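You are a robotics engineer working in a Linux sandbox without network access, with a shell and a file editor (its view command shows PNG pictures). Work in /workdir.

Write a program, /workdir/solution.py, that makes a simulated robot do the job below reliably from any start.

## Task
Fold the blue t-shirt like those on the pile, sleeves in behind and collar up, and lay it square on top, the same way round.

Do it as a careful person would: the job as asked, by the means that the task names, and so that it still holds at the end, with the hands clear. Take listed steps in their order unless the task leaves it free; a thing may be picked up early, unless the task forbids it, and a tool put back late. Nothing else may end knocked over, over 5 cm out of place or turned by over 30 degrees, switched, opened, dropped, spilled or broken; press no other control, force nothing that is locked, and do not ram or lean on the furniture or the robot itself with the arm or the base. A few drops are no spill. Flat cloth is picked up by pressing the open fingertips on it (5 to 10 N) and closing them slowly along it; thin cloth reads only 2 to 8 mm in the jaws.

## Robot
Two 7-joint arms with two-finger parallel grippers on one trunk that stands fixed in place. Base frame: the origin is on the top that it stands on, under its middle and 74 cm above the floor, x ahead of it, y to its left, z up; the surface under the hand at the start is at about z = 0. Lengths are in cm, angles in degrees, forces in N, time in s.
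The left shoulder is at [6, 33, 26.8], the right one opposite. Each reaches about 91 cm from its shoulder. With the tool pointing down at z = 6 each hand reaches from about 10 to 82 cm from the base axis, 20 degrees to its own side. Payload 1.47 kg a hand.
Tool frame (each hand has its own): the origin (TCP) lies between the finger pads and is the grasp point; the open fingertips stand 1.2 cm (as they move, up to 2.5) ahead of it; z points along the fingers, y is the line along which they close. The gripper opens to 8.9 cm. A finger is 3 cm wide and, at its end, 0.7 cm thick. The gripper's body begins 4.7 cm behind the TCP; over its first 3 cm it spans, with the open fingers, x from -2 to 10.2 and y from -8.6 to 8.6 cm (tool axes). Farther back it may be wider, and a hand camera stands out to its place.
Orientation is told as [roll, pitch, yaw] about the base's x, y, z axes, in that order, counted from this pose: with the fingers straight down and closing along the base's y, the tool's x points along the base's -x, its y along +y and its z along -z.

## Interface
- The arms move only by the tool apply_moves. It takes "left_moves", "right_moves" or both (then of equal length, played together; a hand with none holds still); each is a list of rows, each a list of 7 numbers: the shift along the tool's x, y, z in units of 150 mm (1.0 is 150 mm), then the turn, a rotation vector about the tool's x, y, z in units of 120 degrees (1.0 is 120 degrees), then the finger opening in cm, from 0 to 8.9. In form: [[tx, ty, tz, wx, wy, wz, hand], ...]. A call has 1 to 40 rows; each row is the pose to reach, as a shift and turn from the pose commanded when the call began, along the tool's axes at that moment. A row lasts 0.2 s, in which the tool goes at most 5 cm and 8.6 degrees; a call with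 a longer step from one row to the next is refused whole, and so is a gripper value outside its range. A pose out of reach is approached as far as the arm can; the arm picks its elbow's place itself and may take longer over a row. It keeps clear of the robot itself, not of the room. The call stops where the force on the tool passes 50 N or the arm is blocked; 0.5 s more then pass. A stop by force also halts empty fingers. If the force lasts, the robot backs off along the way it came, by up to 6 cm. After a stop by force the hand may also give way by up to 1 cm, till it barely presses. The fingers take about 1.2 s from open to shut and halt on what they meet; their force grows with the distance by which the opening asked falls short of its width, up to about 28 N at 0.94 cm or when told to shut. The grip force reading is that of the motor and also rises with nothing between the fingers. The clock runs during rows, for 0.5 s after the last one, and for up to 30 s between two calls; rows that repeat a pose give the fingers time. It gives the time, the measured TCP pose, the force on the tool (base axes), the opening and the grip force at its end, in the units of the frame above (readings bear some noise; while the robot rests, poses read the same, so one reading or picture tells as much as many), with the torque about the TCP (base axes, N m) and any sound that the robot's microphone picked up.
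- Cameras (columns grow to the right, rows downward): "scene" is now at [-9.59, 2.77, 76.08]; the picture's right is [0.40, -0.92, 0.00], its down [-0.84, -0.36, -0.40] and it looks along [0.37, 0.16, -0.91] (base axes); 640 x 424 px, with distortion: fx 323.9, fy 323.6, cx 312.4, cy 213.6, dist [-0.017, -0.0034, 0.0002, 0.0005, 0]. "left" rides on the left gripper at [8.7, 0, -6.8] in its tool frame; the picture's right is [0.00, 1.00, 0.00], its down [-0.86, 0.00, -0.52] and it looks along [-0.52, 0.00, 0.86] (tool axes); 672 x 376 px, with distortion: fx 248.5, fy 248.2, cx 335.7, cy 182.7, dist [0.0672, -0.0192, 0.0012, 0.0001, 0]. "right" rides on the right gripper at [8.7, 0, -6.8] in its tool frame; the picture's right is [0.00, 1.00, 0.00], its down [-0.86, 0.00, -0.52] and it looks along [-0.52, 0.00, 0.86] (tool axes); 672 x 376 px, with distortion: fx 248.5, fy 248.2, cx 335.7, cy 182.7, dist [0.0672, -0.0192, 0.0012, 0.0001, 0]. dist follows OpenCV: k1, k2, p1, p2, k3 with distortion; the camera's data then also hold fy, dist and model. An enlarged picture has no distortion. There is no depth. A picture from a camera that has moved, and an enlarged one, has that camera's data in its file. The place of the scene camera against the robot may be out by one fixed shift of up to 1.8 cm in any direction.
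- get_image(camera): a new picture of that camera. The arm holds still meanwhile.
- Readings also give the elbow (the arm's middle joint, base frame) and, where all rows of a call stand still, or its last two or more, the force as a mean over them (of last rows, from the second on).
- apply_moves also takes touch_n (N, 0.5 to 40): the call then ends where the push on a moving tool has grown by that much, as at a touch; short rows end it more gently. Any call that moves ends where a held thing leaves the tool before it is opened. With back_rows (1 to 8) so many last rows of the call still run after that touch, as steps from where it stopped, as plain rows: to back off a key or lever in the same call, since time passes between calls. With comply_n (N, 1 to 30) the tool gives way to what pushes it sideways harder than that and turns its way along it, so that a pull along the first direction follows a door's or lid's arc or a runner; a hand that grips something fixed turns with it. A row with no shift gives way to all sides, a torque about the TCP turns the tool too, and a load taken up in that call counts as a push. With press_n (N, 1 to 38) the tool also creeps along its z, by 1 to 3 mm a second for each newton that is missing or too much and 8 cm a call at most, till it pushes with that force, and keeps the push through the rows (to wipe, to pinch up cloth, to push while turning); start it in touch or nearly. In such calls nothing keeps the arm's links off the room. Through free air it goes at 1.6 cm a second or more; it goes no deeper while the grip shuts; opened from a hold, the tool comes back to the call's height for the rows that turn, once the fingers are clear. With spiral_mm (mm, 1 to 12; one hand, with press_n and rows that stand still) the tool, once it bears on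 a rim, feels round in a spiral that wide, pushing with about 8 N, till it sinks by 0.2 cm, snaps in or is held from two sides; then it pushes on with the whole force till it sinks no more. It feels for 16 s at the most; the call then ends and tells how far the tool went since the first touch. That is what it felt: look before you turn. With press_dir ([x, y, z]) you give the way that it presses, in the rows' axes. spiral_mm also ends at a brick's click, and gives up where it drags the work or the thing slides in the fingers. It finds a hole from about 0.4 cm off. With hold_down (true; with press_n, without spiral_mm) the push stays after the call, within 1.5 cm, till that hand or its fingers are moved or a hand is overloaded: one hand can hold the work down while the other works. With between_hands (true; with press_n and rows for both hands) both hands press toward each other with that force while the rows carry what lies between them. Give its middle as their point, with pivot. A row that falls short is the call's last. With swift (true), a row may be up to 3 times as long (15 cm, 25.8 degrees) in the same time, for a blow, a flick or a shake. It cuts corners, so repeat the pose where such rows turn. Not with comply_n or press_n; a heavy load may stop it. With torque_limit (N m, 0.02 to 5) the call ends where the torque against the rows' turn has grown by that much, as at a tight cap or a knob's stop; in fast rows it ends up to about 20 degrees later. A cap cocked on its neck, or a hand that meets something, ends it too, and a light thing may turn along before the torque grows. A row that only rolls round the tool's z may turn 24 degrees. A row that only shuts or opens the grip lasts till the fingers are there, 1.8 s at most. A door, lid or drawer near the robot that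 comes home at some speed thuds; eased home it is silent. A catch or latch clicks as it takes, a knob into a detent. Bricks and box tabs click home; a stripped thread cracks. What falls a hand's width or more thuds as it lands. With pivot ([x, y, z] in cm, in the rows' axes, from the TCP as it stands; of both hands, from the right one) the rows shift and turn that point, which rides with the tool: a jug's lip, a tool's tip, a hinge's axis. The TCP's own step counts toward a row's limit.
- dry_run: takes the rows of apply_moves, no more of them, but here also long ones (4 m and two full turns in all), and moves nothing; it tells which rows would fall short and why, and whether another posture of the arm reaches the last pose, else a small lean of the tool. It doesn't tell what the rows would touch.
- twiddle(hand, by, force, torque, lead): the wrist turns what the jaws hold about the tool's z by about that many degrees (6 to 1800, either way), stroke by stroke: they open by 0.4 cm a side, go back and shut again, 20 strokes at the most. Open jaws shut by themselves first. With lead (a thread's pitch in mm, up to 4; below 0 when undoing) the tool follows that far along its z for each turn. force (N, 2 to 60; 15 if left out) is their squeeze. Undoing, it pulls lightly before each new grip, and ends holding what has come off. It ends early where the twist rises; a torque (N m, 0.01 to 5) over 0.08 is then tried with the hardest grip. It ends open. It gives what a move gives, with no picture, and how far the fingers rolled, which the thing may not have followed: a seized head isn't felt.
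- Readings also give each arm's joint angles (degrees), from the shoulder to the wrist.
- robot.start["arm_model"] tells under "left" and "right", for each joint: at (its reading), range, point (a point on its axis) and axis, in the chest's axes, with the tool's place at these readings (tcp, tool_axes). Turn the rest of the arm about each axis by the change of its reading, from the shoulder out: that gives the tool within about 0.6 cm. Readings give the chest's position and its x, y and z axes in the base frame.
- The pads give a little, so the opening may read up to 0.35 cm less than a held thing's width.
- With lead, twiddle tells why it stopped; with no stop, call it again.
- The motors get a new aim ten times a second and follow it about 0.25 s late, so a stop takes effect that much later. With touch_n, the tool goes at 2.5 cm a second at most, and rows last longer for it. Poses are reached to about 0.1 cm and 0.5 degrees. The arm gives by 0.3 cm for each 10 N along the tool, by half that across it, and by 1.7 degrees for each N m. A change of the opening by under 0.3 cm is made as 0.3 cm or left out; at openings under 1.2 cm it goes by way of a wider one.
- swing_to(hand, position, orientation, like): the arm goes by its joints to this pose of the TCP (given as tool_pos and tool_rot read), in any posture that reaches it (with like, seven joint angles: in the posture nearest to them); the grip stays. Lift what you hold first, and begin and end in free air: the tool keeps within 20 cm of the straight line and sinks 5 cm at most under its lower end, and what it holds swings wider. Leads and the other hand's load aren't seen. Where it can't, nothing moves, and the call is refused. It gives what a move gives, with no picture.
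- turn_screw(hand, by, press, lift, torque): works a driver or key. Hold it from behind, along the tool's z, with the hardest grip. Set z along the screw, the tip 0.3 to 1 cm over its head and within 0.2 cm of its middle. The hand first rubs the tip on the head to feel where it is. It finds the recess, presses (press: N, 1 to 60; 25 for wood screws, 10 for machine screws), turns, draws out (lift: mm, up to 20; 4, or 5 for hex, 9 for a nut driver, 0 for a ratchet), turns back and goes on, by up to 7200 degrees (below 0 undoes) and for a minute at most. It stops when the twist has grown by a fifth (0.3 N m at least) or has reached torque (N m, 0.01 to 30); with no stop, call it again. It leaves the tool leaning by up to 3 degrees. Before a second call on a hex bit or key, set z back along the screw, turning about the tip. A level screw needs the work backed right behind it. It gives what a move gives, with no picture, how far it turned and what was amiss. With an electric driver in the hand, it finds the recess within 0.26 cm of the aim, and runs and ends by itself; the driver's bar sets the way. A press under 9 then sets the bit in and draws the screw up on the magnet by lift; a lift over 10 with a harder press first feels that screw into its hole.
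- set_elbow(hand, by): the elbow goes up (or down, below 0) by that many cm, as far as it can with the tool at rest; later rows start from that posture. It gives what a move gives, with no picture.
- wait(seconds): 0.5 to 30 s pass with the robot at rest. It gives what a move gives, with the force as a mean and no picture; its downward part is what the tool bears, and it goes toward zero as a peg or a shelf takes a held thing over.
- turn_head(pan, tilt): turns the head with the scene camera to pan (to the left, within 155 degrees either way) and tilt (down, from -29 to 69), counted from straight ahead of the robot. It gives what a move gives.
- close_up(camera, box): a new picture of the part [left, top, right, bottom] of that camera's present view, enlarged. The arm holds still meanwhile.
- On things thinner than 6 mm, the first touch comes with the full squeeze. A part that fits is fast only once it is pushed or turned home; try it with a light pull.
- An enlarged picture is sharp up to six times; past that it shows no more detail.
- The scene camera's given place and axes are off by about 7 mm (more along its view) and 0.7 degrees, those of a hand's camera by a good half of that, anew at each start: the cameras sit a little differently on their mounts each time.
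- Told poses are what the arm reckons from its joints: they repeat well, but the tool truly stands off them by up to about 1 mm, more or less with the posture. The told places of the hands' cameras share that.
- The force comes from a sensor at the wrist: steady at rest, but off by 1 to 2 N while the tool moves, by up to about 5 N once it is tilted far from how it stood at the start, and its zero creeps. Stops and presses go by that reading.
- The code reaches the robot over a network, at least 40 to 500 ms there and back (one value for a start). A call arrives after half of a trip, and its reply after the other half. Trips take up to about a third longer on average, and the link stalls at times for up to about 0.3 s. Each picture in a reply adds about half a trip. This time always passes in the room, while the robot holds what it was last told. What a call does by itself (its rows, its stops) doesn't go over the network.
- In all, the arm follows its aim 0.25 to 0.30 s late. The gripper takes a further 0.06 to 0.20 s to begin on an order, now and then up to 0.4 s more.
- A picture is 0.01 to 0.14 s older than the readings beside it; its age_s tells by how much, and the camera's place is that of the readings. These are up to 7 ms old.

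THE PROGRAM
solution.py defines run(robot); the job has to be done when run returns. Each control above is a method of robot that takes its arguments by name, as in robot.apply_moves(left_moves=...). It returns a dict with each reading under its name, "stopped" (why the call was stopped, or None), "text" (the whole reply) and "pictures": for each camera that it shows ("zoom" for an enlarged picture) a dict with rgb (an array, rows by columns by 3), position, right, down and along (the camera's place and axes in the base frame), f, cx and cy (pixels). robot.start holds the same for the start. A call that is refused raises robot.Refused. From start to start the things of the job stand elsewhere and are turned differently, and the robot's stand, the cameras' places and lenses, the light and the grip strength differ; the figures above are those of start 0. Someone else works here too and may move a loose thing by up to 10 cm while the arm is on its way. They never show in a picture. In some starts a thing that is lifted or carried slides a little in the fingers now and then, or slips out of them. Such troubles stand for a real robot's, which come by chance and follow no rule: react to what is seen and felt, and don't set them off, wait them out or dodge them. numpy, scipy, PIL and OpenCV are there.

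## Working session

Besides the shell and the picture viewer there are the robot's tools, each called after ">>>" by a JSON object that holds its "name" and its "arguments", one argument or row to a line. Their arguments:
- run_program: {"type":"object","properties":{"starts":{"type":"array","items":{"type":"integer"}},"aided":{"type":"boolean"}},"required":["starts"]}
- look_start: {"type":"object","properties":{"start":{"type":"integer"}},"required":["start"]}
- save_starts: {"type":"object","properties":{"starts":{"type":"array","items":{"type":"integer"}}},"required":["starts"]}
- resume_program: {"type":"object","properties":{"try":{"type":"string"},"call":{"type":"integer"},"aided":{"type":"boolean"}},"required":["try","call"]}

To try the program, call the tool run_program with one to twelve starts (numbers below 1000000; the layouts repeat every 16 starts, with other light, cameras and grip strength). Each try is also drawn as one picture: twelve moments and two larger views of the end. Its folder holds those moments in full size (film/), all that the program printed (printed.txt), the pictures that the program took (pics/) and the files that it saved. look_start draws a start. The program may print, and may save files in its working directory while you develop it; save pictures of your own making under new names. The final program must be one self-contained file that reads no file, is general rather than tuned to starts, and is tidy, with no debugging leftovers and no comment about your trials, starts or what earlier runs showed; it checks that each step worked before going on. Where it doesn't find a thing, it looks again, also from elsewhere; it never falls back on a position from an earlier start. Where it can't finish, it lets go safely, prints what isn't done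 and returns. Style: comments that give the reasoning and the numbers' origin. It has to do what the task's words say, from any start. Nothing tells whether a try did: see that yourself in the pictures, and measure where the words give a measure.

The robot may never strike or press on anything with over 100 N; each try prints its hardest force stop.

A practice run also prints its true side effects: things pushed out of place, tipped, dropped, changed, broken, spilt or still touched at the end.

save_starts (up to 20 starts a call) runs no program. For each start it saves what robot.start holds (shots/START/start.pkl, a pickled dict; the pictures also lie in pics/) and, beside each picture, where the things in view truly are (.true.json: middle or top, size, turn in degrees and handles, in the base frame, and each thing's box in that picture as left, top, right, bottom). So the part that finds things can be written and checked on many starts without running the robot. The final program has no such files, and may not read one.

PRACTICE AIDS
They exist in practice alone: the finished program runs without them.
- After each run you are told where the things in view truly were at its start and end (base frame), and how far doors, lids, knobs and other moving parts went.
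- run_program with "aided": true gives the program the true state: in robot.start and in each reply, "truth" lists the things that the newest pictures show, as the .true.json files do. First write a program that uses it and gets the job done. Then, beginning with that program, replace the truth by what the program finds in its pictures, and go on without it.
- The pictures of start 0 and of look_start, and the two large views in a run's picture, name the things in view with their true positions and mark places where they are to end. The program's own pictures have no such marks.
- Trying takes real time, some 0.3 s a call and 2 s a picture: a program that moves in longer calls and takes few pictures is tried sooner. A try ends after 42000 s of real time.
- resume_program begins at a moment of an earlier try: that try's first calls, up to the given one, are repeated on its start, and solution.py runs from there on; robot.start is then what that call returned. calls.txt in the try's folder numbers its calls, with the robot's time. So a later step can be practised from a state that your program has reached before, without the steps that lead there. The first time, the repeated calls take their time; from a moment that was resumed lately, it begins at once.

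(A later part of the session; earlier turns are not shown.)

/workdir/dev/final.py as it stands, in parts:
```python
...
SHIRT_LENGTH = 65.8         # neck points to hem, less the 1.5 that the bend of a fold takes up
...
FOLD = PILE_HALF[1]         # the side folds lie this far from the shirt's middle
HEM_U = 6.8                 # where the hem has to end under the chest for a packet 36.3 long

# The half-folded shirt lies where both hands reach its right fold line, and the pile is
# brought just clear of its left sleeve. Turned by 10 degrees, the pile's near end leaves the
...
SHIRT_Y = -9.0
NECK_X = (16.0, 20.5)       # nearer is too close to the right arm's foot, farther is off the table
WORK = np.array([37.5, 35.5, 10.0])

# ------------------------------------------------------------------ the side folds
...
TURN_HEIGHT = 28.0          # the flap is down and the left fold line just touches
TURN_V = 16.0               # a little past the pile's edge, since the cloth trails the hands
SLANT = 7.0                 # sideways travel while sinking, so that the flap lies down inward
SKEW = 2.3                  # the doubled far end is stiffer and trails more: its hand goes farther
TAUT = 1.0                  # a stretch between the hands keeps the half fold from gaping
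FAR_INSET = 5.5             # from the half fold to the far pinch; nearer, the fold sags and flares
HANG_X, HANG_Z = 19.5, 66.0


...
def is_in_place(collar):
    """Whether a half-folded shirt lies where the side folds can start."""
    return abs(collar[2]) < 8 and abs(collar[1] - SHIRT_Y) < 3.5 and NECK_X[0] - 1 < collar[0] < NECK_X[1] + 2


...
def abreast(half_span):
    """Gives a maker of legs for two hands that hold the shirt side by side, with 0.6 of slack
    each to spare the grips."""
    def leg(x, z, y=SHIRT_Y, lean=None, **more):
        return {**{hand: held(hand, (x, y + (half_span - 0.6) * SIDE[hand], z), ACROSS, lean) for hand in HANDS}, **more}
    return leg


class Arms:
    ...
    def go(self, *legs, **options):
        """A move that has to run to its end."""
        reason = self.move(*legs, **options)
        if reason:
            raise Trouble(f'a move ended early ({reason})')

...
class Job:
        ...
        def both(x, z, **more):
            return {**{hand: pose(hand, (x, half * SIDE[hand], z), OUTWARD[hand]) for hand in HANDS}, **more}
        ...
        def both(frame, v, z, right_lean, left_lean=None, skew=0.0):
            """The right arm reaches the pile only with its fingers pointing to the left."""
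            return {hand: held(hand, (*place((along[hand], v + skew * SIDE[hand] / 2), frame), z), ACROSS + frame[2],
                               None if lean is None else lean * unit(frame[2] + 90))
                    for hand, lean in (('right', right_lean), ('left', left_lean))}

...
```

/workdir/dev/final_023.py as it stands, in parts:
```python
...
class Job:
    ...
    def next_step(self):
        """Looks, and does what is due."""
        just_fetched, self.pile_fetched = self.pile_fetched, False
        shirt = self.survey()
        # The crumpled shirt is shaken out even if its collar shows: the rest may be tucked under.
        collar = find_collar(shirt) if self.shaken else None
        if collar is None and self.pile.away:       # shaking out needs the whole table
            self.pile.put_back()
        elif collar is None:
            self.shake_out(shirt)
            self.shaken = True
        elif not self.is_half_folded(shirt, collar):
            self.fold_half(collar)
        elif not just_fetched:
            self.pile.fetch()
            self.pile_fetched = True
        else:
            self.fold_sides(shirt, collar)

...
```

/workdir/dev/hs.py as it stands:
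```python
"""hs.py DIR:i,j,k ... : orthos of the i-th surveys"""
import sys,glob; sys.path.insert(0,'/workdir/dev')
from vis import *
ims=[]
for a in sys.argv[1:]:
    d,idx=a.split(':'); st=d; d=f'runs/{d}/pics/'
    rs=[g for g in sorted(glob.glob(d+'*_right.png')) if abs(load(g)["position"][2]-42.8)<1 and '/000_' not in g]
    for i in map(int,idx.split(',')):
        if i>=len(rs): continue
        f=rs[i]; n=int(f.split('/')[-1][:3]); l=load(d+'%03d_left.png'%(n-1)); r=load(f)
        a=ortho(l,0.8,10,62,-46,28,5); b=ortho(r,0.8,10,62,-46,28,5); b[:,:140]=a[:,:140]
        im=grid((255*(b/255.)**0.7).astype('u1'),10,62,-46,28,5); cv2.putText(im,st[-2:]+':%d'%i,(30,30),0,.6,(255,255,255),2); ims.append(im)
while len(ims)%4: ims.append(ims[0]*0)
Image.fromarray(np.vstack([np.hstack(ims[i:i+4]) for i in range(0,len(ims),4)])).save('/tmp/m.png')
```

```bash
cd /workdir; sed -n 420,890p dev/final.py
```

```text
            if abs(self.state[hand + '_joint angles'][2]) > 12:     # the elbow has drifted
                self.swing(hand, *self.perch(hand))


# ------------------------------------------------------------------ the pile

class Pile:
    """Finds the pile with the left hand's camera and slides it with the left hand."""

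    def __init__(self, arms):
        self.arms = arms
        self.home = self.frame = self.outline = self.ink = None
        self.away = False
        self.rim_z = PILE_TOP - 0.4

    def look(self, near, side=1):
        """Looks down on a place: (the patches nearest to it first, the mask of blue). The camera
        rides 6 cm to one side of the hand; at this height the pile fits between the fingers."""
        self.arms.swing('left', (max(36, near[0] + 4), near[1] - side, 44), ACROSS + 90 * side, (0, 19 * side))
        blue = blue_in(self.arms.picture('left'), self.rim_z)
        found = patches(blue & (GRID[..., 1] > near[1] - 30), neck=1.0)
        found.sort(key=lambda patch: np.linalg.norm(GRID[patch].mean(0) - near[:2]))
        return found, blue

    def find(self):
        """Searches the table left of the robot for a blue rectangle of the pile's size."""
        places = [(30, 60), (30, 76), (36, 46)]
        for _ in range(6):
            if not places:
                break
            near = np.array(places.pop(0), float)
            found, blue = self.look(near)
            for patch in found:
                frame, size = box_around(patch)
                if abs(frame[1] - near[1]) > 7 and frame[1] > 35:   # at a slant its sides show: look from above
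                    places.insert(0, frame[:2])
                    break
                if np.abs(size - PILE_SIZE).max() < 3:
                    self.ink = print_middle(patch, blue, frame)     # it lies in the half away from the collar
                    if self.ink is not None and self.ink[0] < -1:
                        raise Trouble("the pile's collars point away from the robot")
                    self.home = self.frame = frame
                    self.outline = local(rim_of(patch)[::4], frame)
                    return
        raise Trouble('the pile was not found')

    def sight(self, near, side):
        """The pile's frame by its outline, up to 15 cm and 25 degrees from `near`; or None."""
        for patch in self.look(near, side)[0][:1]:
            frame, miss = fit_outline(patch, self.outline, (0, 0), near[2] + np.arange(-25, 26, 5), near[:2] + shifts(15, 1.5))
            if miss < 0.5:
                return frame
        return None

    def track(self, near):
        """Finds the pile again after a push, if need be from further places."""
        for shift, side in (((0, 0, 0), 1), ((0, 0, 0), -1), ((0, 10, 0), 1), ((0, -10, 0), 1)):
            frame = self.sight(near + shift, side)
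            if frame is not None:
                self.frame = frame
                return
        raise Trouble('the pile was not found again')

    def pinpoint(self):
        """With the hand turned round, the error of the camera's mounting points the other way,
        so the mean of the two sightings is free of it."""
        other = self.sight(self.frame, -1)
        if other is not None:
            self.frame = (self.frame + other) / 2 if np.linalg.norm((other - self.frame)[:2]) < 3 else other

    def push(self, goal):
        """Slides the pile to a frame with the open fingers against one side, low enough to meet
        the bottom shirt. The fingers push on the line through its middle; a lever of 160 cm2 times
        the turn per cm (the pile's spread about its middle, squared) steers it on the way."""
        arms, start = self.arms, self.frame
        way = local(goal[:2], (*start[:2], (start[2] + goal[2]) / 2))
        axis = int(abs(way[1]) > abs(way[0]))
        inward = np.eye(2)[axis] * np.sign(way[axis])
        lever = np.clip(160 * np.radians(goal[2] - start[2]) / way[axis], -3, 3)
        spot = (-0.6, 0) - way / abs(way[axis]) * PILE_HALF[axis] + lever * np.array([1, -1])
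        spot[axis] = -inward[axis] * (PILE_HALF[axis] + 1.5)        # 1.5 is half a finger's width

        def hand(frame, gap, z):
            point = place(spot - inward * gap, frame)
            yaw = max(frame[2] + ACROSS - 90 * axis, bearing(point - SHOULDER['left']) + 14)    # the wrist's stop
            return (*point, z), yaw, place(inward * 2.0, (0, 0, frame[2]))

        path = [start + part * (goal - start) for part in np.linspace(0, 1, 5)]
        # Upright fingers come no nearer than 26.7 to the arm's own foot.
        while axis == 0 and spot[1] < 9 and min(np.linalg.norm(hand(f, 1, 0)[0][:2] - SHOULDER['left']) for f in path) < 26.7:
            spot[1] += 0.5
        arms.swing('left', *hand(start, 3.5, 17))
        arms.go({'left': (*pose('left', *hand(start, 3.5, 10)), OPEN)})
        if arms.move({'left': pose('left', *hand(start, 3.5, 1.9))}, touch_n=8.0):
            end = start         # the fingers came down on the pile: it is not where it was
        else:
            arms.move(*[{'left': pose('left', *hand(frame, 0, 1.9)), 'step': 2.0} for frame in path])
            end = goal
            arms.move({'left': (arms.at('left') - [*place(inward * 2.5, (0, 0, goal[2])), 0],)})
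        arms.go({'left': pose('left', (*arms.at('left')[:2], 17), arms.yaw('left'))})
        self.track(end)

    def at_hand(self):
        """Whether it lies where both arms can lay the shirt on it."""
        return self.frame is not None and bool(np.all(np.abs(self.frame - WORK - (0, 0.5, 2)) < (3.0, 2.5, 7)))

    @staticmethod
    def turning_place(frame):
        """Where to push it first, along its own length, so that one sideways push then gets it to
        WORK; None if it can go straight. The sideways push has to keep it 8.5 from the middle of
        the left arm's foot, and may slant by 18 degrees before the fingers slide off."""
        near_corner = polyline([(-20, 7), (-20, -8), (-17.5, -14.5), (0, -14.5)])

        def moved(ahead):
            return frame + np.r_[ahead * unit(frame[2]), 0]

        def cost(ahead):
            via = moved(ahead)
            course = bearing(WORK[:2] - via[:2]) + 90
            slant = max(abs(course - via[2]), abs(course - WORK[2]))
            room = min(np.linalg.norm(place(near_corner, via + part * (WORK - via)) - SHOULDER['left'], axis=1).min()
                       for part in np.linspace(0, 1, 20))
            extra_push = 20 + abs(via[0] - WORK[0] + 2) if ahead else 0
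            return 10 * max(0, slant - 18) + 100 * max(0, 8.5 - room) + extra_push

        best = min([0, *range(4, 27), *range(-4, -13, -1)], key=cost)
        return moved(best) if best else None

    def fetch(self):
        if self.home is None:
            self.find()
        else:
            self.track(self.frame)
        for _ in range(6):
            if self.at_hand():
                self.pinpoint()
                return
            self.away = True
            if self.frame[1] < WORK[1] + 9:     # beside the arm's foot it can only be pushed out again
                self.push(self.frame + (0, 18, 0))
            else:
                via = self.turning_place(self.frame)
                self.push(WORK if via is None else via)
        raise Trouble('the pile could not be brought within reach')

    def put_back(self):
        """Pushes it back the way it came, and on while it is more than 2.5 cm short."""
        if not self.away:
            return
        for stop in (self.turning_place(self.home), self.home):
            if stop is not None and not self.is_home() and np.linalg.norm((stop - self.frame)[:2]) > 2.5:
                self.push(stop)
        for _ in range(2):
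            way = local(self.home[:2], self.frame)
            if max(-way[0], way[1]) < 2.5:
                break
            self.push(np.r_[place(way * ((1, 0) if -way[0] > way[1] else (0, 1)), self.frame), self.home[2]])
        self.away = False

    def is_home(self):
        return self.frame is None or (np.linalg.norm((self.frame - self.home)[:2]) < 3.6 and abs(self.frame[2] - self.home[2]) < 15)

    def inspect_packet(self):
        """Looks at the shirt just laid on the pile, and takes the new outline to follow the pile by.
        Gives what is amiss with it, or None."""
        self.rim_z = PILE_TOP + 1.5
        found, blue = self.look(self.frame)
        if not found:
            return 'it does not show on the pile'
        self.outline = local(rim_of(found[0])[::4], self.frame)
        overhang = (np.abs(self.outline) - PILE_HALF).max()
        if overhang > 2.0:      # the 1.5 allowed and the camera's error
            return f'it sticks out over the pile by {overhang:.1f} cm'
        ink = print_middle(found[0], blue, self.frame)
        if self.ink is not None and (ink is None or np.abs(ink - self.ink).max() > 3.0):
            return 'its print does not lie over that of the shirt below'
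        return None


# ------------------------------------------------------------------ the shirt

class Job:
    def __init__(self, robot):
        self.arms = Arms(robot)
        self.pile = Pile(self.arms)
        self.scene = []             # the blue patches in the head camera at the last survey
        self.shakes = 0
        self.halved = self.half_shaken = self.smoothed = self.hem_missed = self.pile_fetched = self.laid = False

    def scene_mask(self):
        return blue_in(self.arms.picture('scene'), 0.5)

    def survey(self):
        """The shirt's mask, from both hand cameras; they are placed better than the head's."""
        arms = self.arms
        beside_pile = local(GRID, self.pile.frame)[..., 1] < -16.5 if self.pile.at_hand() else GRID[..., 1] < 43
        arms.park()
        self.scene = patches(self.scene_mask(), neck=1.0)
        for shift in ((0, 0, 0), (-6, 0, 10), (6, 0, 10)):
            if any(shift):
                arms.travel({hand: (arms.perch(hand)[0] + shift, OUTWARD[hand]) for hand in HANDS})
            left, right = (blue_in(arms.picture(hand), 0.7) for hand in HANDS)
            found = patches(np.where(GRID[..., 1] > 0, left, right) & beside_pile)
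            if found and found[0].sum() > 600 * PX ** 2:    # even folded it covers 1000 cm2
                return found[0]
        raise Trouble('the shirt was not found')

    def seen_from_head(self, point):
        """The patch at a point in the head camera's picture of the last survey."""
        if not self.scene:
            raise Trouble('the head camera does not see the shirt')
        return min(self.scene, key=lambda patch: np.linalg.norm(GRID[patch] - point, axis=1).min())

    def check_unmoved(self, point, name):
        if shift_of(self.seen_from_head(point), self.scene_mask()) > 2.1:
            raise Trouble(f'the {name} has been moved')

    def check_grip(self):
        for hand in HANDS:
            if not self.arms.holds(hand):
                raise Trouble(f'the {hand} hand holds no cloth')

    def pinch(self, spots, yaws, opening, force):
        """Presses the open fingertips on the cloth and closes them along it. A hand leans only
        about the line along which it closes, so that both fingertips touch."""
        arms, above, touching = self.arms, {}, {}
        for hand in HANDS:
            lean, free = easy_lean(hand, (*spots[hand], 3.0)), unit(yaws[hand])
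            gain = 1.2 if lean @ (spots[hand] - SHOULDER[hand]) > 0 else 0.7
            touching[hand] = pose(hand, (*spots[hand], 4.4), yaws[hand], free * np.clip(gain * lean @ free, -32, 32))
            above[hand] = (touching[hand][0] + (0, 0, 6), touching[hand][1], opening)
        arms.go(above)
        self.check_unmoved((spots['left'] + spots['right']) / 2, 'shirt')
        arms.go(touching)       # 2 cm over the table; the press creeps the rest of the way
        arms.move({'left': (), 'right': (), 'rows': 6}, press_n=force)
        arms.move({hand: (None, None, 0.0) for hand in HANDS}, press_n=force)
        self.check_grip()

    def let_go(self, opening):
        """Opens only a little, so as not to spread the cloth, and draws out along the fingers."""
        arms = self.arms
        arms.go({hand: (None, None, opening) for hand in HANDS},
                {hand: (arms.at(hand) - 8.5 * arms.axes(hand)[:, 2],) for hand in HANDS})

    def shake_out(self, shirt):
        """Hangs the shirt from its two far corners and lays it down away from the robot. What
        hangs lowest, the shoulders, falls open and comes to lie flat on the near side."""
        arms = self.arms
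        inner = GRID[shrunk(shirt, 2.6)]        # both fingertips have to land on cloth
        spots = {hand: inner[np.argmax(inner @ unit(42 * SIDE[hand]))] for hand in HANDS}
        half = np.linalg.norm(spots['left'] - spots['right']) / 2
        if half < 10:
            raise Trouble('the shirt lies too narrow for two hands')

        def both(x, z, **more):
            return {**{hand: pose(hand, (x, half * SIDE[hand], z), OUTWARD[hand]) for hand in HANDS}, **more}
        self.pinch(spots, OUTWARD, 5.0, 7.0)
        self.shakes, self.halved = self.shakes + 1, False
        arms.go(both(46, 25), both(41, 52), both(29, 54, rows=4), both(29, 54, rows=3), both(54, 27), both(51, 5), smooth=6)
        self.check_grip()
        self.let_go(4.0)

    def pinch_shoulders(self, collar, u, v):
        self.pinch({hand: place((u, v * SIDE[hand]), collar) for hand in HANDS},
                   {hand: ACROSS + collar[2] for hand in HANDS}, 4.5, 7.0)
        self.halved = False

    def lay_chest(self, both, x):
        """Brings the pinched shoulders back toward the robot and down at x, with 2 cm of slack so
        as not to pull the fold along. The collar hangs on the near side of the pinches: fingers
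        that point that way and go 0.5 too far lay it out flat, which gains another 0.5."""
        leading = (-25, 0)
        self.arms.go(both(x + 15.5, 15), both(x - 1.0, 3.3, lean=leading), both(x - 0.5, 1.3, lean=leading, rows=3), smooth=3)
        self.check_grip()
        self.halved = True
        self.let_go(4.0)

    def fold_half(self, collar):
        """Hangs the shirt from the shoulders, lays the lower half down away from the robot and
        brings the chest back over it."""
        arms = self.arms
        # The head camera will have to find the hem. The collar shows how far off it sees things.
        seen, miss = fit_outline(self.seen_from_head(place((8, 0), collar)), polyline(TOP_EDGE), (8, 0),
                                 [collar[2]], collar[:2] + shifts(4, 0.5))
        head_error = seen[:2] - collar[:2] if miss < 0.6 else np.zeros(2)
        grip_u, grip_v = 8.0, 20.0              # just inside the shoulder seams
        self.pinch_shoulders(collar, grip_u, grip_v)
        both = abreast(grip_v)
        # 59 cm hang from the pinches and sag by 4, so at 67 the hem swings free. It hangs 3 cm
        # beyond the leaning fingers and has to be still before it touches down.
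        arms.go(both(38, 18, -2), both(43, 46, -7), both(40, 66), both(HANG_X, 67, step=2.5), smooth=6)
        arms.call('wait', seconds=2.5)
        self.check_grip()
        # The hands are already going out when the hem touches, or it would tuck under. Going out
        # as fast as down then lays the cloth without dragging it, till half of it is down.
        arms.go(both(HANG_X, HANG_Z, step=2.0), both(HANG_X + 3, HANG_Z - 4.5, step=2.5), both(56, 31, step=4.0), smooth=3)
        self.check_grip()
        lying = patches(self.scene_mask() & (GRID[..., 1] < SHIRT_Y + 25))
        if not lying:
            raise Trouble('the hem was not found')
        hem_x = strip(lying[0], (head_error[0], SHIRT_Y + head_error[1], 0), -FOLD).min()
        self.lay_chest(both, np.clip(hem_x - HEM_U, *NECK_X) + grip_u)

    def shake_half(self, shirt):
        """For a half fold with rumpled shoulders: hangs the shirt from its fold, so that they fall
        smooth, and lays it down collar first. It ends too far out, and move_half fetches it."""
        arms, grip_v = self.arms, 18.5          # the body is 45 wide
        box, size = box_around(shirt)
        points = local(GRID[shirt], box)
        body = points[points[:, 0] > size[0] / 2 - 6, 1]        # the sleeves end short of the fold
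        lines = {hand: (body.min() + body.max()) / 2 + grip_v * SIDE[hand] for hand in HANDS}
        self.pinch({hand: place((strip(shirt, box, v).max() - 3.0, v), box) for hand, v in lines.items()},
                   {hand: ACROSS + box[2] for hand in HANDS}, 4.5, 8.0)
        self.halved, self.half_shaken, both = False, True, abreast(grip_v)
        arms.go(both(42, 15), both(31, 33), both(21, 39, step=2.5), smooth=5)      # 33 cm hang from the pinches
        arms.call('wait', seconds=2.0)
        self.check_grip()
        arms.go(both(21, 37, step=2.0), both(54, 7, step=3.5), both(60, 2.0, rows=3), smooth=3)     # 4 cm of drag
        self.check_grip()
        self.halved = True
        self.let_go(4.0)

    def move_half(self, collar):
        """For a half fold that is tucked or lies in the wrong place: lifts shoulders and hem
        together, and lays the shirt down fold first, with enough drag to pull it smooth."""
        grip_u, grip_v = 10.5, 17.0             # both fingertips land over the hem
        self.pinch_shoulders(collar, grip_u, grip_v)
        both = abreast(grip_v)
        self.arms.go(both(46, 16), both(56, 27, step=3.0), smooth=5)
        self.arms.call('wait', seconds=1.5)
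        self.check_grip()
        self.lay_chest(both, np.mean(NECK_X) + grip_u)
        self.smoothed = True

    def fold_sides(self, shirt, collar):
        """Lifts the half-folded shirt along its right fold line, so that the right side and sleeve
        fall behind it. Going left over the pile lays the left side and sleeve down; coming back
        lays the chest over them and the right side under itself."""
        arms, pile = self.arms, self.pile.frame
        length = strip(shirt, collar, -FOLD).max()
        # The near pinch has to catch the hem under the chest too, or the lower half falls away.
        # Beyond u = 9 the collar would droop from it.
        near = np.clip(2 * length - SHIRT_LENGTH + 1.2, 7.5, 9.0) + 1.5 * self.hem_missed
        grip_u = {'right': near, 'left': max(length - FAR_INSET, near + 21)}    # any closer and the wrists meet
        spots = {hand: place((grip_u[hand], -FOLD), collar) for hand in HANDS}
        arms.travel({'right': ((*spots['right'] + (2, -8), 16), ACROSS), 'left': ((*spots['left'] + (0, 8), 18), ACROSS)})
        self.pinch(spots, {hand: ACROSS + collar[2] for hand in HANDS}, 5.0, 8.0)
        if arms.width('right') < 0.45 and not self.hem_missed:      # two plies read 0.4, four 0.5 to 0.8
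            self.hem_missed = True
            raise Trouble('the near pinch missed the hem')
        self.check_unmoved(pile[:2], 'pile')
        along = {hand: grip_u[hand] - length / 2 - 0.3 + SIDE[hand] * TAUT / 2 for hand in HANDS}

        def both(frame, v, z, right_lean, left_lean=None, skew=0.0):
            """The right arm reaches the pile only with its fingers pointing to the left."""
            return {hand: held(hand, (*place((along[hand], v + skew * SIDE[hand] / 2), frame), z), ACROSS + frame[2],
                               None if lean is None else lean * unit(frame[2] + 90))
                    for hand, lean in (('right', right_lean), ('left', left_lean))}

        start = np.r_[place((length / 2, -FOLD), collar), collar[2]]

        def on_the_way(part, y):
            return start[0] + part * (pile[0] - start[0]), y, start[2] + part * (pile[2] - start[2])

        high, low = PILE_TOP + CARRY_HEIGHT, PILE_TOP + TURN_HEIGHT
        carry = [both(on_the_way(0.1, start[1] + 11), 0, 14, None), both(on_the_way(0.4, start[1] + 23), 0, 30, 25),
                 both(on_the_way(0.8, 10), 0, high, 55), both(pile, -9, high + 1, 70),
                 both(pile, TURN_V - SLANT, high, 70, -10, SKEW)]
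        sink = [both(pile, TURN_V, low, 62, -10, SKEW), both(pile, TURN_V, low - 0.5, 62, -10, SKEW)]
        arms.go(*carry, *sink, smooth=5)
        self.check_grip()
        # Back with 2 cm of slack, so as not to drag the flap. The right fold bulges 1.5 beyond the
        # fingertips, and a little more at the shoulder, where the sleeve is under it.
        arms.go(both(pile, 2.0, PILE_TOP + 13.5, 48, 12, SKEW / 2), both(pile, -12.3, PILE_TOP + 1.7, 35, 35, -0.5), smooth=3)
        self.laid = True
        self.let_go(3.0)
        arms.park(['left'])     # the left arm first: it is in the right one's way
        arms.park()

    def free_hands(self):
        """After a step that broke off: lays down what the hands hold, in the middle of the table
        and from no height, and lifts them."""
        arms = self.arms
        holding = [hand for hand in HANDS if arms.holds(hand)]
        if not self.laid and any(arms.at(hand)[2] > 12 for hand in holding):
            middle = (arms.at('left') + arms.at('right')) / 2
            for goal, options in (((38, -5, max(middle[2], 30)), {}), ((44, -5, 16), {}), ((44, -5, 7), {'touch_n': 6.0})):
                arms.move({hand: pose(hand, arms.at(hand) - (arms.at('left') + arms.at('right')) / 2 + goal, arms.yaw(hand))
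                           for hand in HANDS}, **options)
        if holding:
            arms.move({hand: (None, None, 4.0) for hand in holding})
        for hand in HANDS:
            if arms.at(hand)[2] < 16:
                arms.move({hand: ((*arms.at(hand)[:2], 17),)})

    def next_step(self):
        """Looks, and does what is due."""
        just_fetched, self.pile_fetched = self.pile_fetched, False
        shirt = self.survey()
        # The crumpled shirt is shaken out even if its collar shows: the rest may be tucked under.
        collar = find_collar(shirt) if self.shakes else None
        if self.halved and has_half_size(shirt):
            if collar is None and self.half_shaken:     # once more would take it over the table's edge
                raise Trouble('the shoulders do not lie flat')
            if collar is None:
                self.shake_half(shirt)
            elif not is_in_place(collar) or (is_tucked(shirt, collar) and not self.smoothed):
                self.move_half(collar)
            elif not just_fetched:
                self.pile.fetch()
                self.pile_fetched = True
            else:
                self.fold_sides(shirt, collar)
        elif collar is not None:
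            self.fold_half(collar)
        elif self.pile.away:        # shaking out needs the whole table
            self.pile.put_back()
        else:
            self.shake_out(shirt)

    def work(self):
        """Gives what is not done."""
        arms, undone = self.arms, []

        def attempt(step):
            try:
                step()
                return True
            except Trouble as trouble:
                print(f'Trouble: {trouble}.')
            try:
                self.free_hands()
            except Trouble as trouble:
                print(f'Trouble while letting go: {trouble}.')
            return False

        def get_ready():
            arms.call('turn_head', pan=0, tilt=52)      # the shirt's and the pile's places are both in view
            for hand in HANDS[::-1]:
                arms.swing(hand, *arms.perch(hand))

        def inspect():
            fault = self.pile.inspect_packet()
            if fault:
                undone.append(f'the shirt is not folded neatly: {fault}')

        attempt(get_ready) or attempt(get_ready)
        for _ in range(8):          # four steps do the job; the rest are for second tries
            attempt(self.next_step)
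            if self.laid:
                attempt(inspect) or attempt(inspect) or undone.append('the folded shirt could not be checked')
                break
        else:
            undone.append('the shirt is not folded and not on the pile')
        attempt(self.pile.put_back) or attempt(self.pile.put_back)
        if not self.pile.is_home():
            undone.append('the pile is not back in its place')
        attempt(arms.park)
        return undone


def run(robot):
    undone = Job(robot).work()
    print('Not done: ' + '; '.join(undone) + '.' if undone else 'The shirt lies folded on the pile.')
```

```bash
cd /workdir; cat dev/mkf.sh; cat dev/variants.py; cat dev/shim.py; cat dev/em.py; rm -f /tmp/m.png; python3 dev/hs.py 028_start95:2,3,4
```

```text
cd /workdir; if [ -n "$1" ]; then cat dev/final.py dev/shim.py dev/variants.py $2 > solution.py; else cp dev/final.py solution.py; fi
VARIANTS = {n: dict(FAR_INSET=f, TAUT=t) for n, (f, t) in enumerate([(4.5, 1.5), (5.5, 1.6), (3.8, 1.3), (4.8, 2.3)] * 4)}


# ---- dev shim
import sys, time, builtins
T0 = time.time(); JOB = None
def note(*a): builtins.print(*a, file=open('log.txt', 'a'))
def things(): return JOB.arms.state.get('truth') or []
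def truth(): return next((t for t in things() if t['name'] == 'blue t-shirt'), None)
def piles(): return [(t['centre'][:2], t['yaw']) for t in things() if 'folded' in t['name'] and 'centre' in t]
def log(tag=''):
    L = JOB.arms.state; t = truth()
    s = ' | '.join('%s F%s w%.2f e%s' % (np.round(L[h + '_tool_pos']).astype(int).tolist(), L[h + '_wrist_force'], L[h + '_width'], np.round(L[h + '_elbow']).astype(int).tolist()) for h in HANDS)
    note(tag, 't=%.0f/%.0f' % (L['time'], time.time() - T0), s, *([t[k] for k in ('own_corners', 'neck', 'top_z') if k in t] if t else []))
def fmt(r):
    if isinstance(r, tuple): return ' '.join(fmt(x) for x in r)
    if isinstance(r, np.ndarray) and r.size > 8: return ''
    return str(np.round(r, 2)) if isinstance(r, (np.ndarray, float)) else str(r)
def spy(owner, name, after):
    f = owner[name] if isinstance(owner, dict) else getattr(owner, name)
    def g(*a, **k):
        r = f(*a, **k); after(sys._getframe(1).f_code.co_name, r, *a); return r
    owner.__setitem__(name, g) if isinstance(owner, dict) else setattr(owner, name, g)
G = globals()
spy(G, 'fit_outline', lambda c, r, *a: note('fit', c, fmt(r)))
spy(G, 'shift_of', lambda c, r, *a: note('shift', fmt(r)))
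spy(G, 'print_middle', lambda c, r, *a: note('ink', c, fmt(r)))
spy(G, 'strip', lambda c, r, m, f, v: note('strip', c, fmt(np.array(f, float)), v, '%.1f %.1f' % (r.min(), r.max())))
spy(Job, 'check_grip', lambda c, r, *a: log('grip:' + c))
spy(Job, 'let_go', lambda c, r, *a: log('laid:' + c))
spy(Arms, 'play', lambda c, r, *a: r and log('stop: ' + r[:60]))
spy(Pile, 'find', lambda c, r, p: note('home', fmt(p.frame), piles()))
spy(Pile, 'push', lambda c, r, p, g: note('push', fmt(g), 'got', fmt(p.frame), piles()))
spy(Pile, 'pinpoint', lambda c, r, p: note('pin', fmt(p.frame), piles()))
def placed(c, r, p):
    log('placed'); t = truth(); t and note('true', t); note('placed', p.frame.round(1), piles(), r); p.arms.call('close_up', camera='left', box=[130, 0, 540, 300])
    A = p.arms; A.go({'right': pose('right', (40, -4, 26), 90, (0, 40))}, {'right': pose('right', (40, 0, 17), 90, (0, 50))}); A.picture('right'); A.go({'right': pose('right', (40, -4, 26), 90, (0, 40))}); A.park(['right'])
spy(Pile, 'inspect_packet', placed)
def print(*a):
    note('PRINT', *a); builtins.print(*[str(x)[:150] for x in a])
RELAY = MOVE = 0
_collar, _place = find_collar, is_in_place
def find_collar(shirt):
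    global RELAY
    note('box', fmt(box_around(shirt))); c = _collar(shirt)
    if JOB.halved and RELAY: RELAY = 0; return None
    return c
def is_in_place(collar):
    global MOVE
    MOVE -= 1
    return _place(collar) and MOVE < 0
_next = Job.next_step; STEPS = []
def next_step(self):
    STEPS.append(1)
    if len(STEPS) > 6 - 2 * (self.arms.robot.start['time'] > 1): raise Trouble('dev cap')
    _next(self)
Job.next_step = next_step
def run(robot):
    global JOB
    JOB = Job(robot); t = truth()
    if robot.start['time'] > 1: JOB.shakes, JOB.halved = 1, True
    elif t:
        n = int(np.linalg.norm(np.array(SHIRTS) - (t['own_corners'][0][:2] + t['own_corners'][2][:2]), axis=1).argmin())
        G.update(VARIANTS.get(n, {})); note('variant', VARIANTS.get(n, {}))
    undone = JOB.work(); log('end')
    if undone: print('Not done:', undone)
SHIRTS = [(41.3, -8.5, 20.6, 43.6), (46.4, -23.9, 10.1, 18.8), (49.5, -14.8, 15.7, 30.0), (51.4, -18.8, 9.2, 18.2), (52.2, -6.9, 16.4, 36.3), (50.9, -6.9, 17.4, 38.1), (53.8, -9.8, 17.8, 33.2), (50.0, -18.6, 15.6, 25.6), (46.4, -24.8, 19.6, 24.4), (47.2, -21.6, 10.4, 20.7), (47.8, -21.4, 7.9, 18.0), (49.0, -2.1, 20.8, 46.3), (51.7, -10.5, 16.0, 32.7), (45.9, -22.0, 14.4, 24.5), (48.0, -3.5, 17.7, 43.7), (51.3, -9.7, 20.8, 37.3)]
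"""em.py RUN [starts]: packet edges in the pile's true frame, camera bias taken out by the bare pile's picture"""
import sys, glob, re; sys.path.insert(0,'/workdir/dev')
from vis import *
from ev import frame_view
from scipy import ndimage
def mask_of(im):
    c=cv2.GaussianBlur(((im/255.)**(1/.7)*255).astype('f4'),(0,0),1); b=(c[...,2]-c[...,0])/(c[...,2]+c[...,0]+20)
    m=cv2.morphologyEx((b>0.03).astype('u1'),cv2.MORPH_OPEN,np.ones((3,3)))
    l,n=ndimage.label(m); return ndimage.binary_fill_holes(l==np.bincount(l.ravel())[1:].argmax()+1)
def raw_view(p,fr,z,s=9,U=25,Vv=20):
    us=U-(np.arange(2*U*s)+.5)/s; vs=Vv-(np.arange(2*Vv*s)+.5)/s
    u,v=np.meshgrid(us,vs,indexing='ij'); a=np.radians(fr[2])
    P=np.stack([fr[0]+u*np.cos(a)-v*np.sin(a), fr[1]+u*np.sin(a)+v*np.cos(a), np.full_like(u,z)],-1)
    x,y=project(p,P); im=cv2.remap(p['rgb'],x.astype('f4'),y.astype('f4'),cv2.INTER_CUBIC)
    return (255*(im/255.)**0.7).astype('u1'),u,v
def edges(p,fr,z):
    im,u,v=raw_view(p,fr,z); m=mask_of(im); u,v=u[m],v[m]
    f=lambda a,b,c,fn:fn(a[np.abs(b-c)<1])
    return np.array([f(v,u,c,np.max) for c in(-12,0,13)]+[f(v,u,c,np.min) for c in(-12,0,13)]+[f(u,v,c,np.max) for c in(10,0,-10)]+[u[v>2].min(),u[v<-2].min()])
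if __name__=='__main__':
    run=sys.argv[1]; B=[];Pk=[];ims=[]
    ds=[f'runs/{run}_start{s}' for s in sys.argv[2:]] or sorted(glob.glob(f'runs/{run}_start*'),key=lambda d:int(d.split('start')[1]))
    rows=[]
    for d in ds:
        try: l=[l for l in open(d+'/log.txt') if l.startswith('placed [')][0]
        except Exception: continue
        m=re.search(r'\(\[([-\d.]+), ([-\d.]+)\], ([-\d.]+)\)',l); fr=[float(m[1]),float(m[2]),float(m[3])-90]
        me=[float(x) for x in re.findall(r'-?[\d.]+',l[:l.index(']')])]
        ps=[(f,load(f)) for f in sorted(glob.glob(d+'/pics/*_left.png'))]
        z=[f for f in sorted(glob.glob(d+'/pics/*_zoom.png')) if load(f)['position'][0]>15][0]; zp=load(z)
        same=[p for f,p in ps if np.linalg.norm(np.subtract(p['position'],zp['position']))<4 and f<z]
        b=edges(same[0],fr,3.2); rows.append((d,fr,me,b,zp,same[0])); B.append(b)
    B=np.array(B); mb=np.median(B,0); np.set_printoptions(precision=1,suppress=True,linewidth=200,floatmode='fixed')
    print('      left n/m/f | right n/m/f | far l/m/r | neck l/r\nbare',mb)
    for d,fr,me,b,zp,bp in rows:
        dv=np.median((b-mb)[:6]); du=np.median((b-mb)[6:]); a=np.radians(fr[2]); c,s=np.cos(a),np.sin(a)
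        f2=[fr[0]+du*c-dv*s,fr[1]+du*s+dv*c,fr[2]]; e=edges(zp,f2,5.5); Pk.append(e)
        dm=np.subtract(me,fr); print(d.split('start')[1],e,'cam',np.array([du,dv]),'aim',np.array([dm[0]*c+dm[1]*s,-dm[0]*s+dm[1]*c,dm[2]]))
        im=frame_view(zp,f2,5.5); cv2.putText(im,d.split('start')[1],(5,18),0,.6,(255,255,255),2); ims.append(im)
    print('mean',np.mean(Pk,0),'\nsd  ',np.std(Pk,0))
    if len(ims)%4: ims.append(frame_view(bp,f2,3.2))
    while len(ims)%4: ims.append(ims[0]*0)
    Image.fromarray(np.vstack([np.hstack(ims[i:i+4]) for i in range(0,len(ims),4)])).save('/tmp/m.png')
```

View /tmp/m.png

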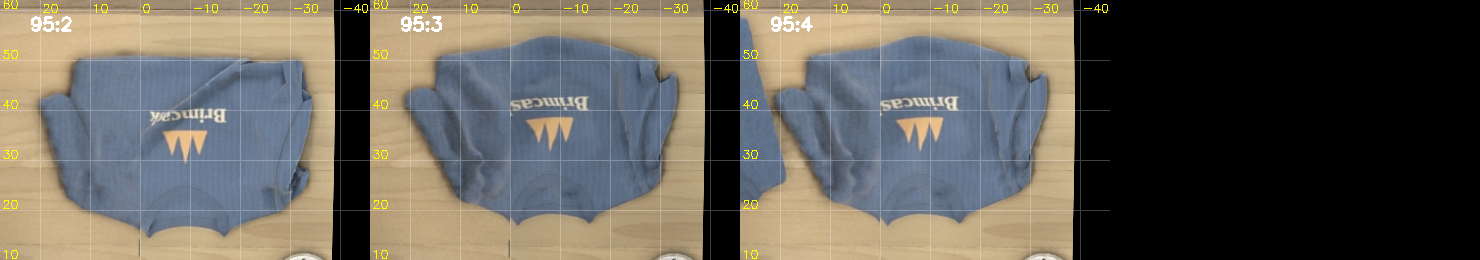

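```bash
cd /workdir; cat runs/028_start95/log.txt | cut -c1-260; ls runs/028_start95/pics | head -80; cat dev/replay.py
```

```text
variant {'FAR_INSET': 4.8, 'TAUT': 2.3}
shift 0.0
grip:pinch t=25/269 [52, 30, 3] F[0.7, -0.3, 7.4] w0.68 e[20, 32, 53] | [49, -13, 3] F[1.5, 0.7, 7.3] w0.43 e[20, -29, 52] [[50.5, -9.8, 2.4], [50.9, 26.2, 1.7], [21.6, 37.5, 0.3], [26.1, -3.1, 0.9]] [16.9, 6.4, 0.6] 4.4
grip:shake_out t=34/519 [51, 22, 5] F[0.4, 0.0, 2.2] w0.65 e[19, 30, 54] | [51, -22, 5] F[0.2, 0.4, 1.4] w0.43 e[19, -31, 53] [[45.3, -21.2, 0.8], [47.1, 20.3, 0.5], [44.5, 24.7, 0.6], [42.3, -24.4, 0.1]] [30.3, 1.1, 0.2] 6.5
laid:shake_out t=36/583 [51, 22, 13] F[0.2, 0.0, 0.1] w3.96 e[14, 31, 55] | [51, -22, 13] F[0.1, 0.1, 0.1] w4.03 e[14, -32, 55] [[45.3, -21.2, 0.8], [46.9, 20.0, 0.5], [44.5, 24.7, 0.6], [42.3, -24.4, 0.1]] [30.3, 1.1, 0.2] 6.2
box [42.12  0.13  0.  ] [29.  58.5]
fit find_collar [27.94  1.28 -2.06] 0.16
fit fold_half [28.36 -0.03 -0.95] 0.12
shift 0.0
grip:pinch t=54/803 [37, 21, 3] F[-0.7, -1.8, 8.8] w0.49 e[11, 31, 56] | [36, -19, 3] F[1.2, 2.4, 6.7] w0.40 e[10, -31, 56] [[45.0, -21.4, 0.9], [46.8, 19.8, 0.5], [44.3, 24.6, 0.5], [42.3, -23.8, 0.1]] [31.4, 0.9, 0.2] 6.2
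grip:fold_half t=64/1060 [19, 11, 69] F[0.0, -0.6, -0.7] w0.43 e[0, 36, 56] | [19, -28, 69] F[-0.2, 1.2, -0.7] w0.40 e[-5, -36, 54] [[28.8, -30.0, 8.9], [22.7, 8.4, 5.2], [14.6, 13.9, 51.9], [19.2, -29.7, 52.7]] [15.1, -9.0, 64.9] 68.6
grip:fold_half t=69/1139 [56, 10, 33] F[-0.1, -1.6, 0.0] w0.43 e[17, 28, 54] | [56, -28, 33] F[0.0, 1.7, -0.4] w0.40 e[13, -32, 56] [[30.7, -32.2, 0.1], [24.9, 8.4, 0.2], [50.5, 14.0, 16.2], [54.6, -29.4, 16.5]] [51.0, -9.1, 30.4] 33.5
strip fold_half [  0.41 -10.3    0.  ] -14.3 22.6 65.3
grip:lay_chest t=74/1225 [24, 10, 3] F[-0.4, -1.6, 1.0] w0.43 e[12, 29, 56] | [24, -28, 4] F[-0.3, 1.5, 2.1] w0.40 e[6, -34, 57] [[29.7, -32.5, 0.2], [24.2, 7.5, 0.1], [35.4, 11.0, 0.3], [37.7, -28.9, 2.0]] [18.1, -9.2, 1.4] 4.0
laid:lay_chest t=76/1267 [28, 10, 11] F[-0.4, 0.1, 0.6] w3.96 e[9, 31, 56] | [28, -28, 11] F[0.2, 0.1, 0.1] w4.00 e[3, -35, 56] [[29.3, -33.2, 0.2], [24.2, 6.7, 0.2], [35.4, 10.9, 0.3], [37.7, -28.9, 2.0]] [17.4, -9.5, 0.2] 4.3
box [32.75 -7.25  0.  ] [35.75 54.25]
fit find_collar [14.94 -9.28  0.06] 0.08
shift 0.0
grip:pinch t=92/1440 [26, 7, 3] F[0.5, -2.3, 7.7] w0.68 e[8, 30, 56] | [25, -26, 3] F[-0.1, 2.4, 6.5] w0.36 e[2, -35, 56] [[28.7, -32.5, 0.2], [24.4, 7.0, 0.1], [35.1, 10.1, 0.3], [37.4, -28.7, 1.9]] [17.4, -8.9, 0.2] 4.1
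grip:move_half t=98/1611 [56, 7, 29] F[0.1, -0.6, -0.8] w0.65 e[18, 27, 53] | [56, -25, 29] F[0.0, 0.7, -0.5] w0.36 e[14, -31, 56] [[31.6, -11.0, 0.6], [53.8, 7.3, 24.6], [59.1, 9.7, 17.5], [56.0, -25.5, 12.4]] [49.7, -8.5, 20.9] 28.4
grip:lay_chest t=102/1701 [29, 8, 4] F[-0.2, -0.4, 3.3] w0.65 e[15, 27, 54] | [29, -25, 3] F[-0.4, 0.9, 1.4] w0.36 e[11, -32, 56] [[25.4, -11.8, 0.1], [25.6, 6.8, 1.1], [39.3, 9.9, 0.2], [41.7, -27.3, 0.1]] [20.4, -8.4, 0.2] 4.9
laid:lay_chest t=105/1748 [33, 8, 11] F[-0.3, -0.1, 0.2] w4.03 e[13, 29, 55] | [33, -25, 11] F[0.0, 0.0, 0.0] w3.96 e[8, -33, 56] [[25.4, -11.8, 0.1], [25.6, 6.2, 0.2], [39.3, 9.9, 0.2], [41.6, -27.3, 0.1]] [19.9, -8.6, 0.2] 4.9
box [36.08 -6.6   2.01] [37.04 54.06]
fit find_collar [17.62 -8.78  1.48] 0.21
strip is_tucked [17.62 -8.78  1.48] -14.3 3.3 34.1
strip is_tucked [17.62 -8.78  1.48] 0 1.9 36.9
strip is_tucked [17.62 -8.78  1.48] 14.3 3.5 34.3
ink find [ 3.68 -0.22]
home [36.54 68.14 -9.46] [([36.6, 67.6], 80.0), ([35.1, 67.5], 78.0)]
fit sight [38.09 36.5  13.55] 0.1
push [37.5 35.5 10. ] got [38.09 36.5  13.55] [([38.3, 35.7], 103.0), ([36.8, 35.2], 101.0)]
fit sight [39.23 35.32 13.44] 0.12
pin [38.66 35.91 13.5 ] [([38.3, 35.7], 103.0), ([36.8, 35.2], 101.0)]
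box [36.09 -6.8   1.97] [37.04 53.32]
fit find_collar [17.61 -8.54  1.18] 0.21
strip is_tucked [17.61 -8.54  1.18] -14.3 3.4 34.1
strip is_tucked [17.61 -8.54  1.18] 0 1.9 36.9
strip is_tucked [17.61 -8.54  1.18] 14.3 3.4 34.2
strip fold_sides [17.61 -8.54  1.18] -14.3 3.4 34.1
shift 0.0
grip:pinch t=170/1907 [48, -22, 3] F[0.5, 0.6, 8.6] w0.59 e[25, 13, 38] | [25, -23, 3] F[0.6, 0.6, 8.2] w0.40 e[3, -34, 56] [[25.4, -11.8, 0.1], [25.5, 5.4, 0.2], [39.2, 9.7, 0.2], [42.1, -26.7, 0.1]] [19.7, -10.8, 0.2] 4.4
PRINT Trouble: the near pinch missed the hem.
box [35.74 -7.22  3.01] [37.25 53.43]
fit find_collar [17.31 -9.99  1.54] 0.4
strip is_tucked [17.31 -9.99  1.54] -14.3 4.1 34.3
strip is_tucked [17.31 -9.99  1.54] 0 1.9 37.0
strip is_tucked [17.31 -9.99  1.54] 14.3 3.3 34.8
fit sight [38.1  36.52 13.55] 0.09
fit sight [39.22 35.32 13.44] 0.12
pin [38.66 35.92 13.49] [([38.3, 35.7], 103.0), ([36.8, 35.2], 101.0)]
PRINT Trouble: dev cap.
PRINT Trouble: dev cap.
fit sight [36.2  68.89 -8.95] 0.1
push [36.54 68.14 -9.46] got [36.2  68.89 -8.95] [([36.2, 68.3], 81.0), ([34.6, 68.8], 79.0)]
end t=220/2055 [42, 27, 36] F[0.6, 0.4, 0.2] w8.87 e[0, 33, 56] | [42, -27, 36] F[0.3, 0.1, 0.1] w8.87 e[0, -32, 56] [[25.4, -11.8, 0.1], [25.5, 5.4, 0.2], [39.2, 9.8, 0.2], [41.8, -27.2, 0.1]] [19.7, -10.3, 0.2] 4.5
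PRINT Not done: ['the shirt is not folded and not on the pile']
000_left.json
000_left.png
000_right.json
000_right.png
000_scene.json
000_scene.png
006_scene.json
006_scene.png
007_left.json
007_left.png
008_right.json
008_right.png
010_scene.json
010_scene.png
019_scene.json
019_scene.png
020_left.json
020_left.png
021_right.json
021_right.png
024_scene.json
024_scene.png
034_scene.json
034_scene.png
039_scene.json
039_scene.png
040_left.json
040_left.png
041_right.json
041_right.png
044_scene.json
044_scene.png
056_scene.json
056_scene.png
057_left.json
057_left.png
058_right.json
058_right.png
060_left.json
060_left.png
063_left.json
063_left.png
074_left.json
074_left.png
076_left.json
076_left.png
080_scene.json
080_scene.png
081_left.json
081_left.png
082_right.json
082_right.png
085_scene.json
085_scene.png
094_scene.json
094_scene.png
095_left.json
095_left.png
096_right.json
096_right.png
098_left.json
098_left.png
101_left.json
101_left.png
110_left.json
110_left.png
"""replay.py LAYOUT RUNDIR [v]: the mock arms, with pictures from a real run chosen by the stage"""
import sys, glob, json, numpy as np; sys.path.insert(0,'/workdir/dev')
from kin import *; from vis import load
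ns={}; exec(open('/workdir/solution.py').read(),ns); st=int(sys.argv[1]); d=sys.argv[2]
P=[(f,load(f)) for f in sorted(glob.glob(d+'/pics/*.png')) if 'zoom' not in f and '/000_' not in f]
class M(Mock):
    stage=0; pile=None
    def get_image(s,camera):
        r=s.rep(); c=sys._getframe(3).f_code.co_name; c2=sys._getframe(4).f_code.co_name
        if camera=='scene': L=[p for f,p in P if 'scene' in f]; pic=L[1] if c2=='fold_half' else L[0]
        elif c=='look':
            L=[p for f,p in P if 'left' in f and p['position'][2]>50 and p['position'][0]<48]; a=fk('left',s.q['left'])[0]
            if J.laid: L=L[len(L)//2+ (len(L)%2):]
            pic=min(L,key=lambda p:round(np.linalg.norm(np.array(p['position'][:2])-a[:2]-[0,6])/3))
        else:
            L=[p for f,p in P if camera in f and abs(p['position'][2]-42.8)<1]; pic=L[min(2,J.shakes+J.halved)]
        r['pictures']={camera:pic}; return r
m=M(st,None,verbose=len(sys.argv)>3); J=ns['JOB']=ns['Job'](m); ns['Job'].check_unmoved=lambda *a:None
r0=m.rep
def rep():
    r=r0()
    for h in('left','right'): r[h+'_width']=max(m.w[h],0.6)
    return r
m.rep=rep
ns['RELAY']=ns['MOVE']=int(len(sys.argv)>4)
print(J.work(), 'sim %.0f'%m.t)
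```

```bash
cd /workdir; cp dev/final.py dev/final_028.py; python3 - <<'EOF'
import re
s=open('dev/final.py').read()
def rep(a,b):
    global s
    assert s.count(a)==1,(s.count(a),a)
    s=s.replace(a,b)

rep('''HEM_U = 6.8                 # where the hem has to end under the chest for a packet 36.3 long

''','''
# ------------------------------------------------------------------ the half fold

HEM_U = 6.8                 # where the hem has to end under the chest for a packet 36.3 long
HANG_X = 19.5               # the hem hangs 3 beyond the pinches and lands 1 farther, at neck + HEM_U

''')
rep('''WORK = np.array([37.5, 35.5, 10.0])
''','''NEAREST_PINCH = 22.5        # x at which the right hand can still stand on the right fold line
WORK = np.array([37.5, 35.5, 10.0])
''')
rep('''TURN_V = 16.0 ''','''TURN_V = 16.2 ''')
rep('''TAUT = 1.0                  # a stretch between the hands keeps the half fold from gaping
FAR_INSET = 5.5             # from the half fold to the far pinch; nearer, the fold sags and flares
HANG_X, HANG_Z = 19.5, 66.0
''','''TAUT = 2.0                  # the hands part by this much, which takes up what the pinches gathered
FAR_INSET = 4.7             # half fold to far pinch: with less the end flares, with more it curls
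''')
rep('''        arms.go(both(HANG_X, HANG_Z, step=2.0), both(HANG_X + 3, HANG_Z - 4.5, step=2.5), both(56, 31, step=4.0), smooth=3)
''','''        arms.go(both(HANG_X, 66, step=2.0), both(HANG_X + 3, 61.5, step=2.5), both(56, 31, step=4.0), smooth=3)
''')
rep('''    """Whether a half-folded shirt lies where the side folds can start."""
    return abs(collar[2]) < 8 and abs(collar[1] - SHIRT_Y) < 3.5 and NECK_X[0] - 1 < collar[0] < NECK_X[1] + 2
''','''    """Whether a half-folded shirt lies where the side folds can start. The near pinch may lie
    up to 9 from the neck points."""
    return abs(collar[2]) < 8 and abs(collar[1] - SHIRT_Y) < 3.5 and NEAREST_PINCH - 9 < collar[0] < NECK_X[1] + 2
''')
rep('''        near = np.clip(2 * length - SHIRT_LENGTH + 1.2, 7.5, 9.0) + 1.5 * self.hem_missed
''','''        hem_u = 2 * length - SHIRT_LENGTH
        near = np.clip(max(hem_u + 1.2, NEAREST_PINCH - collar[0]), 7.5, 9.0) + 1.5 * self.hem_missed
''')
rep('''        along = {hand:''','''        # Where each pinch belongs along the pile. The half fold swells by 0.6 once it is doubled.
        along = {hand:''')
rep('''        self.shakes = 0
        self.halved = self.half_shaken = self.smoothed = self.hem_missed = self.pile_fetched = self.laid = False
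''','''        self.shaken = False         # the shirt has been shaken out
        self.halved = False         # it was last laid down folded in half
        self.pile_fetched = False   # the last step saw to it that the pile is at hand
        self.laid = False           # the shirt has been laid on the pile
        self.repairs = set()        # those made so far; none gains by being made twice
''')
s=s.replace('self.shakes, self.halved = self.shakes + 1, False','self.shaken, self.halved = True, False').replace('if self.shakes else','if self.shaken else')
rep('''        self.halved, self.half_shaken, both = False, True, abreast(grip_v)
''','''        self.halved, both = False, abreast(grip_v)
        self.repairs.add('shake')
''')
rep("self.smoothed = True","self.repairs.add('smooth')")
rep("1.5 * self.hem_missed","1.5 * ('hem' in self.repairs)")
rep('''and not self.hem_missed:      # two plies read 0.4, four 0.5 to 0.8
            self.hem_missed = True''','''and 'hem' not in self.repairs:    # two plies read 0.4, four 0.5 to 0.8
            self.repairs.add('hem')''')
rep("and self.half_shaken:     #","and 'shake' in self.repairs:      #")
rep("and not self.smoothed)","and 'smooth' not in self.repairs)")
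open('dev/final.py','w').write(s)
EOF
sed -i 's/JOB.shakes, JOB.halved = 1, True/JOB.shaken, JOB.halved = True, True/' dev/shim.py; sed -i 's/J.shakes+J.halved/int(J.shaken)+int(J.halved)/' dev/replay.py; echo "VARIANTS = {}" > dev/variants.py
awk 'length>120{print FILENAME": "FNR": "length": "$0}' dev/final.py
```

```text
dev/final.py: 171: 122:     return sorted((ndimage.binary_fill_holes(grown(core, 2.5 * neck) & mask) for core in cores), key=np.sum, reverse=True)
dev/final.py: 307: 121:         return {**{hand: held(hand, (x, y + (half_span - 0.6) * SIDE[hand], z), ACROSS, lean) for hand in HANDS}, **more}
dev/final.py: 359: 121:             goal = {hand: [old if new is None else new for old, new in zip(now[hand], (*leg.get(hand, ()), *[None] * 3))]
dev/final.py: 385: 121:                                            float(np.clip(jaw, 0, OPEN))] for point, axes, jaw in track[first:first + 40]]
dev/final.py: 410: 125:         reply = self.call('swing_to', hand=hand, position=point.tolist(), like=[-SIDE[hand] * out, -15, 0, 120, 0, 70, roll],
dev/final.py: 474: 127:             frame, miss = fit_outline(patch, self.outline, (0, 0), near[2] + np.arange(-25, 26, 5), near[:2] + shifts(15, 1.5))
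dev/final.py: 514: 126:         while axis == 0 and spot[1] < 9 and min(np.linalg.norm(hand(f, 1, 0)[0][:2] - SHOULDER['left']) for f in path) < 26.7:
dev/final.py: 585: 132:         return self.frame is None or (np.linalg.norm((self.frame - self.home)[:2]) < 3.6 and abs(self.frame[2] - self.home[2]) < 15)
dev/final.py: 686: 124:         arms.go(both(46, 25), both(41, 52), both(29, 54, rows=4), both(29, 54, rows=3), both(54, 27), both(51, 5), smooth=6)
dev/final.py: 700: 126:         self.arms.go(both(x + 15.5, 15), both(x - 1.0, 3.3, lean=leading), both(x - 0.5, 1.3, lean=leading, rows=3), smooth=3)
dev/final.py: 775: 122:         arms.travel({'right': ((*spots['right'] + (2, -8), 16), ACROSS), 'left': ((*spots['left'] + (0, 8), 18), ACROSS)})
dev/final.py: 804: 126:         arms.go(both(pile, 2.0, PILE_TOP + 13.5, 48, 12, SKEW / 2), both(pile, -12.3, PILE_TOP + 1.7, 35, 35, -0.5), smooth=3)
dev/final.py: 817: 123:             for goal, options in (((38, -5, max(middle[2], 30)), {}), ((44, -5, 16), {}), ((44, -5, 7), {'touch_n': 6.0})):
dev/final.py: 818: 124:                 arms.move({hand: pose(hand, arms.at(hand) - (arms.at('left') + arms.at('right')) / 2 + goal, arms.yaw(hand))
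```

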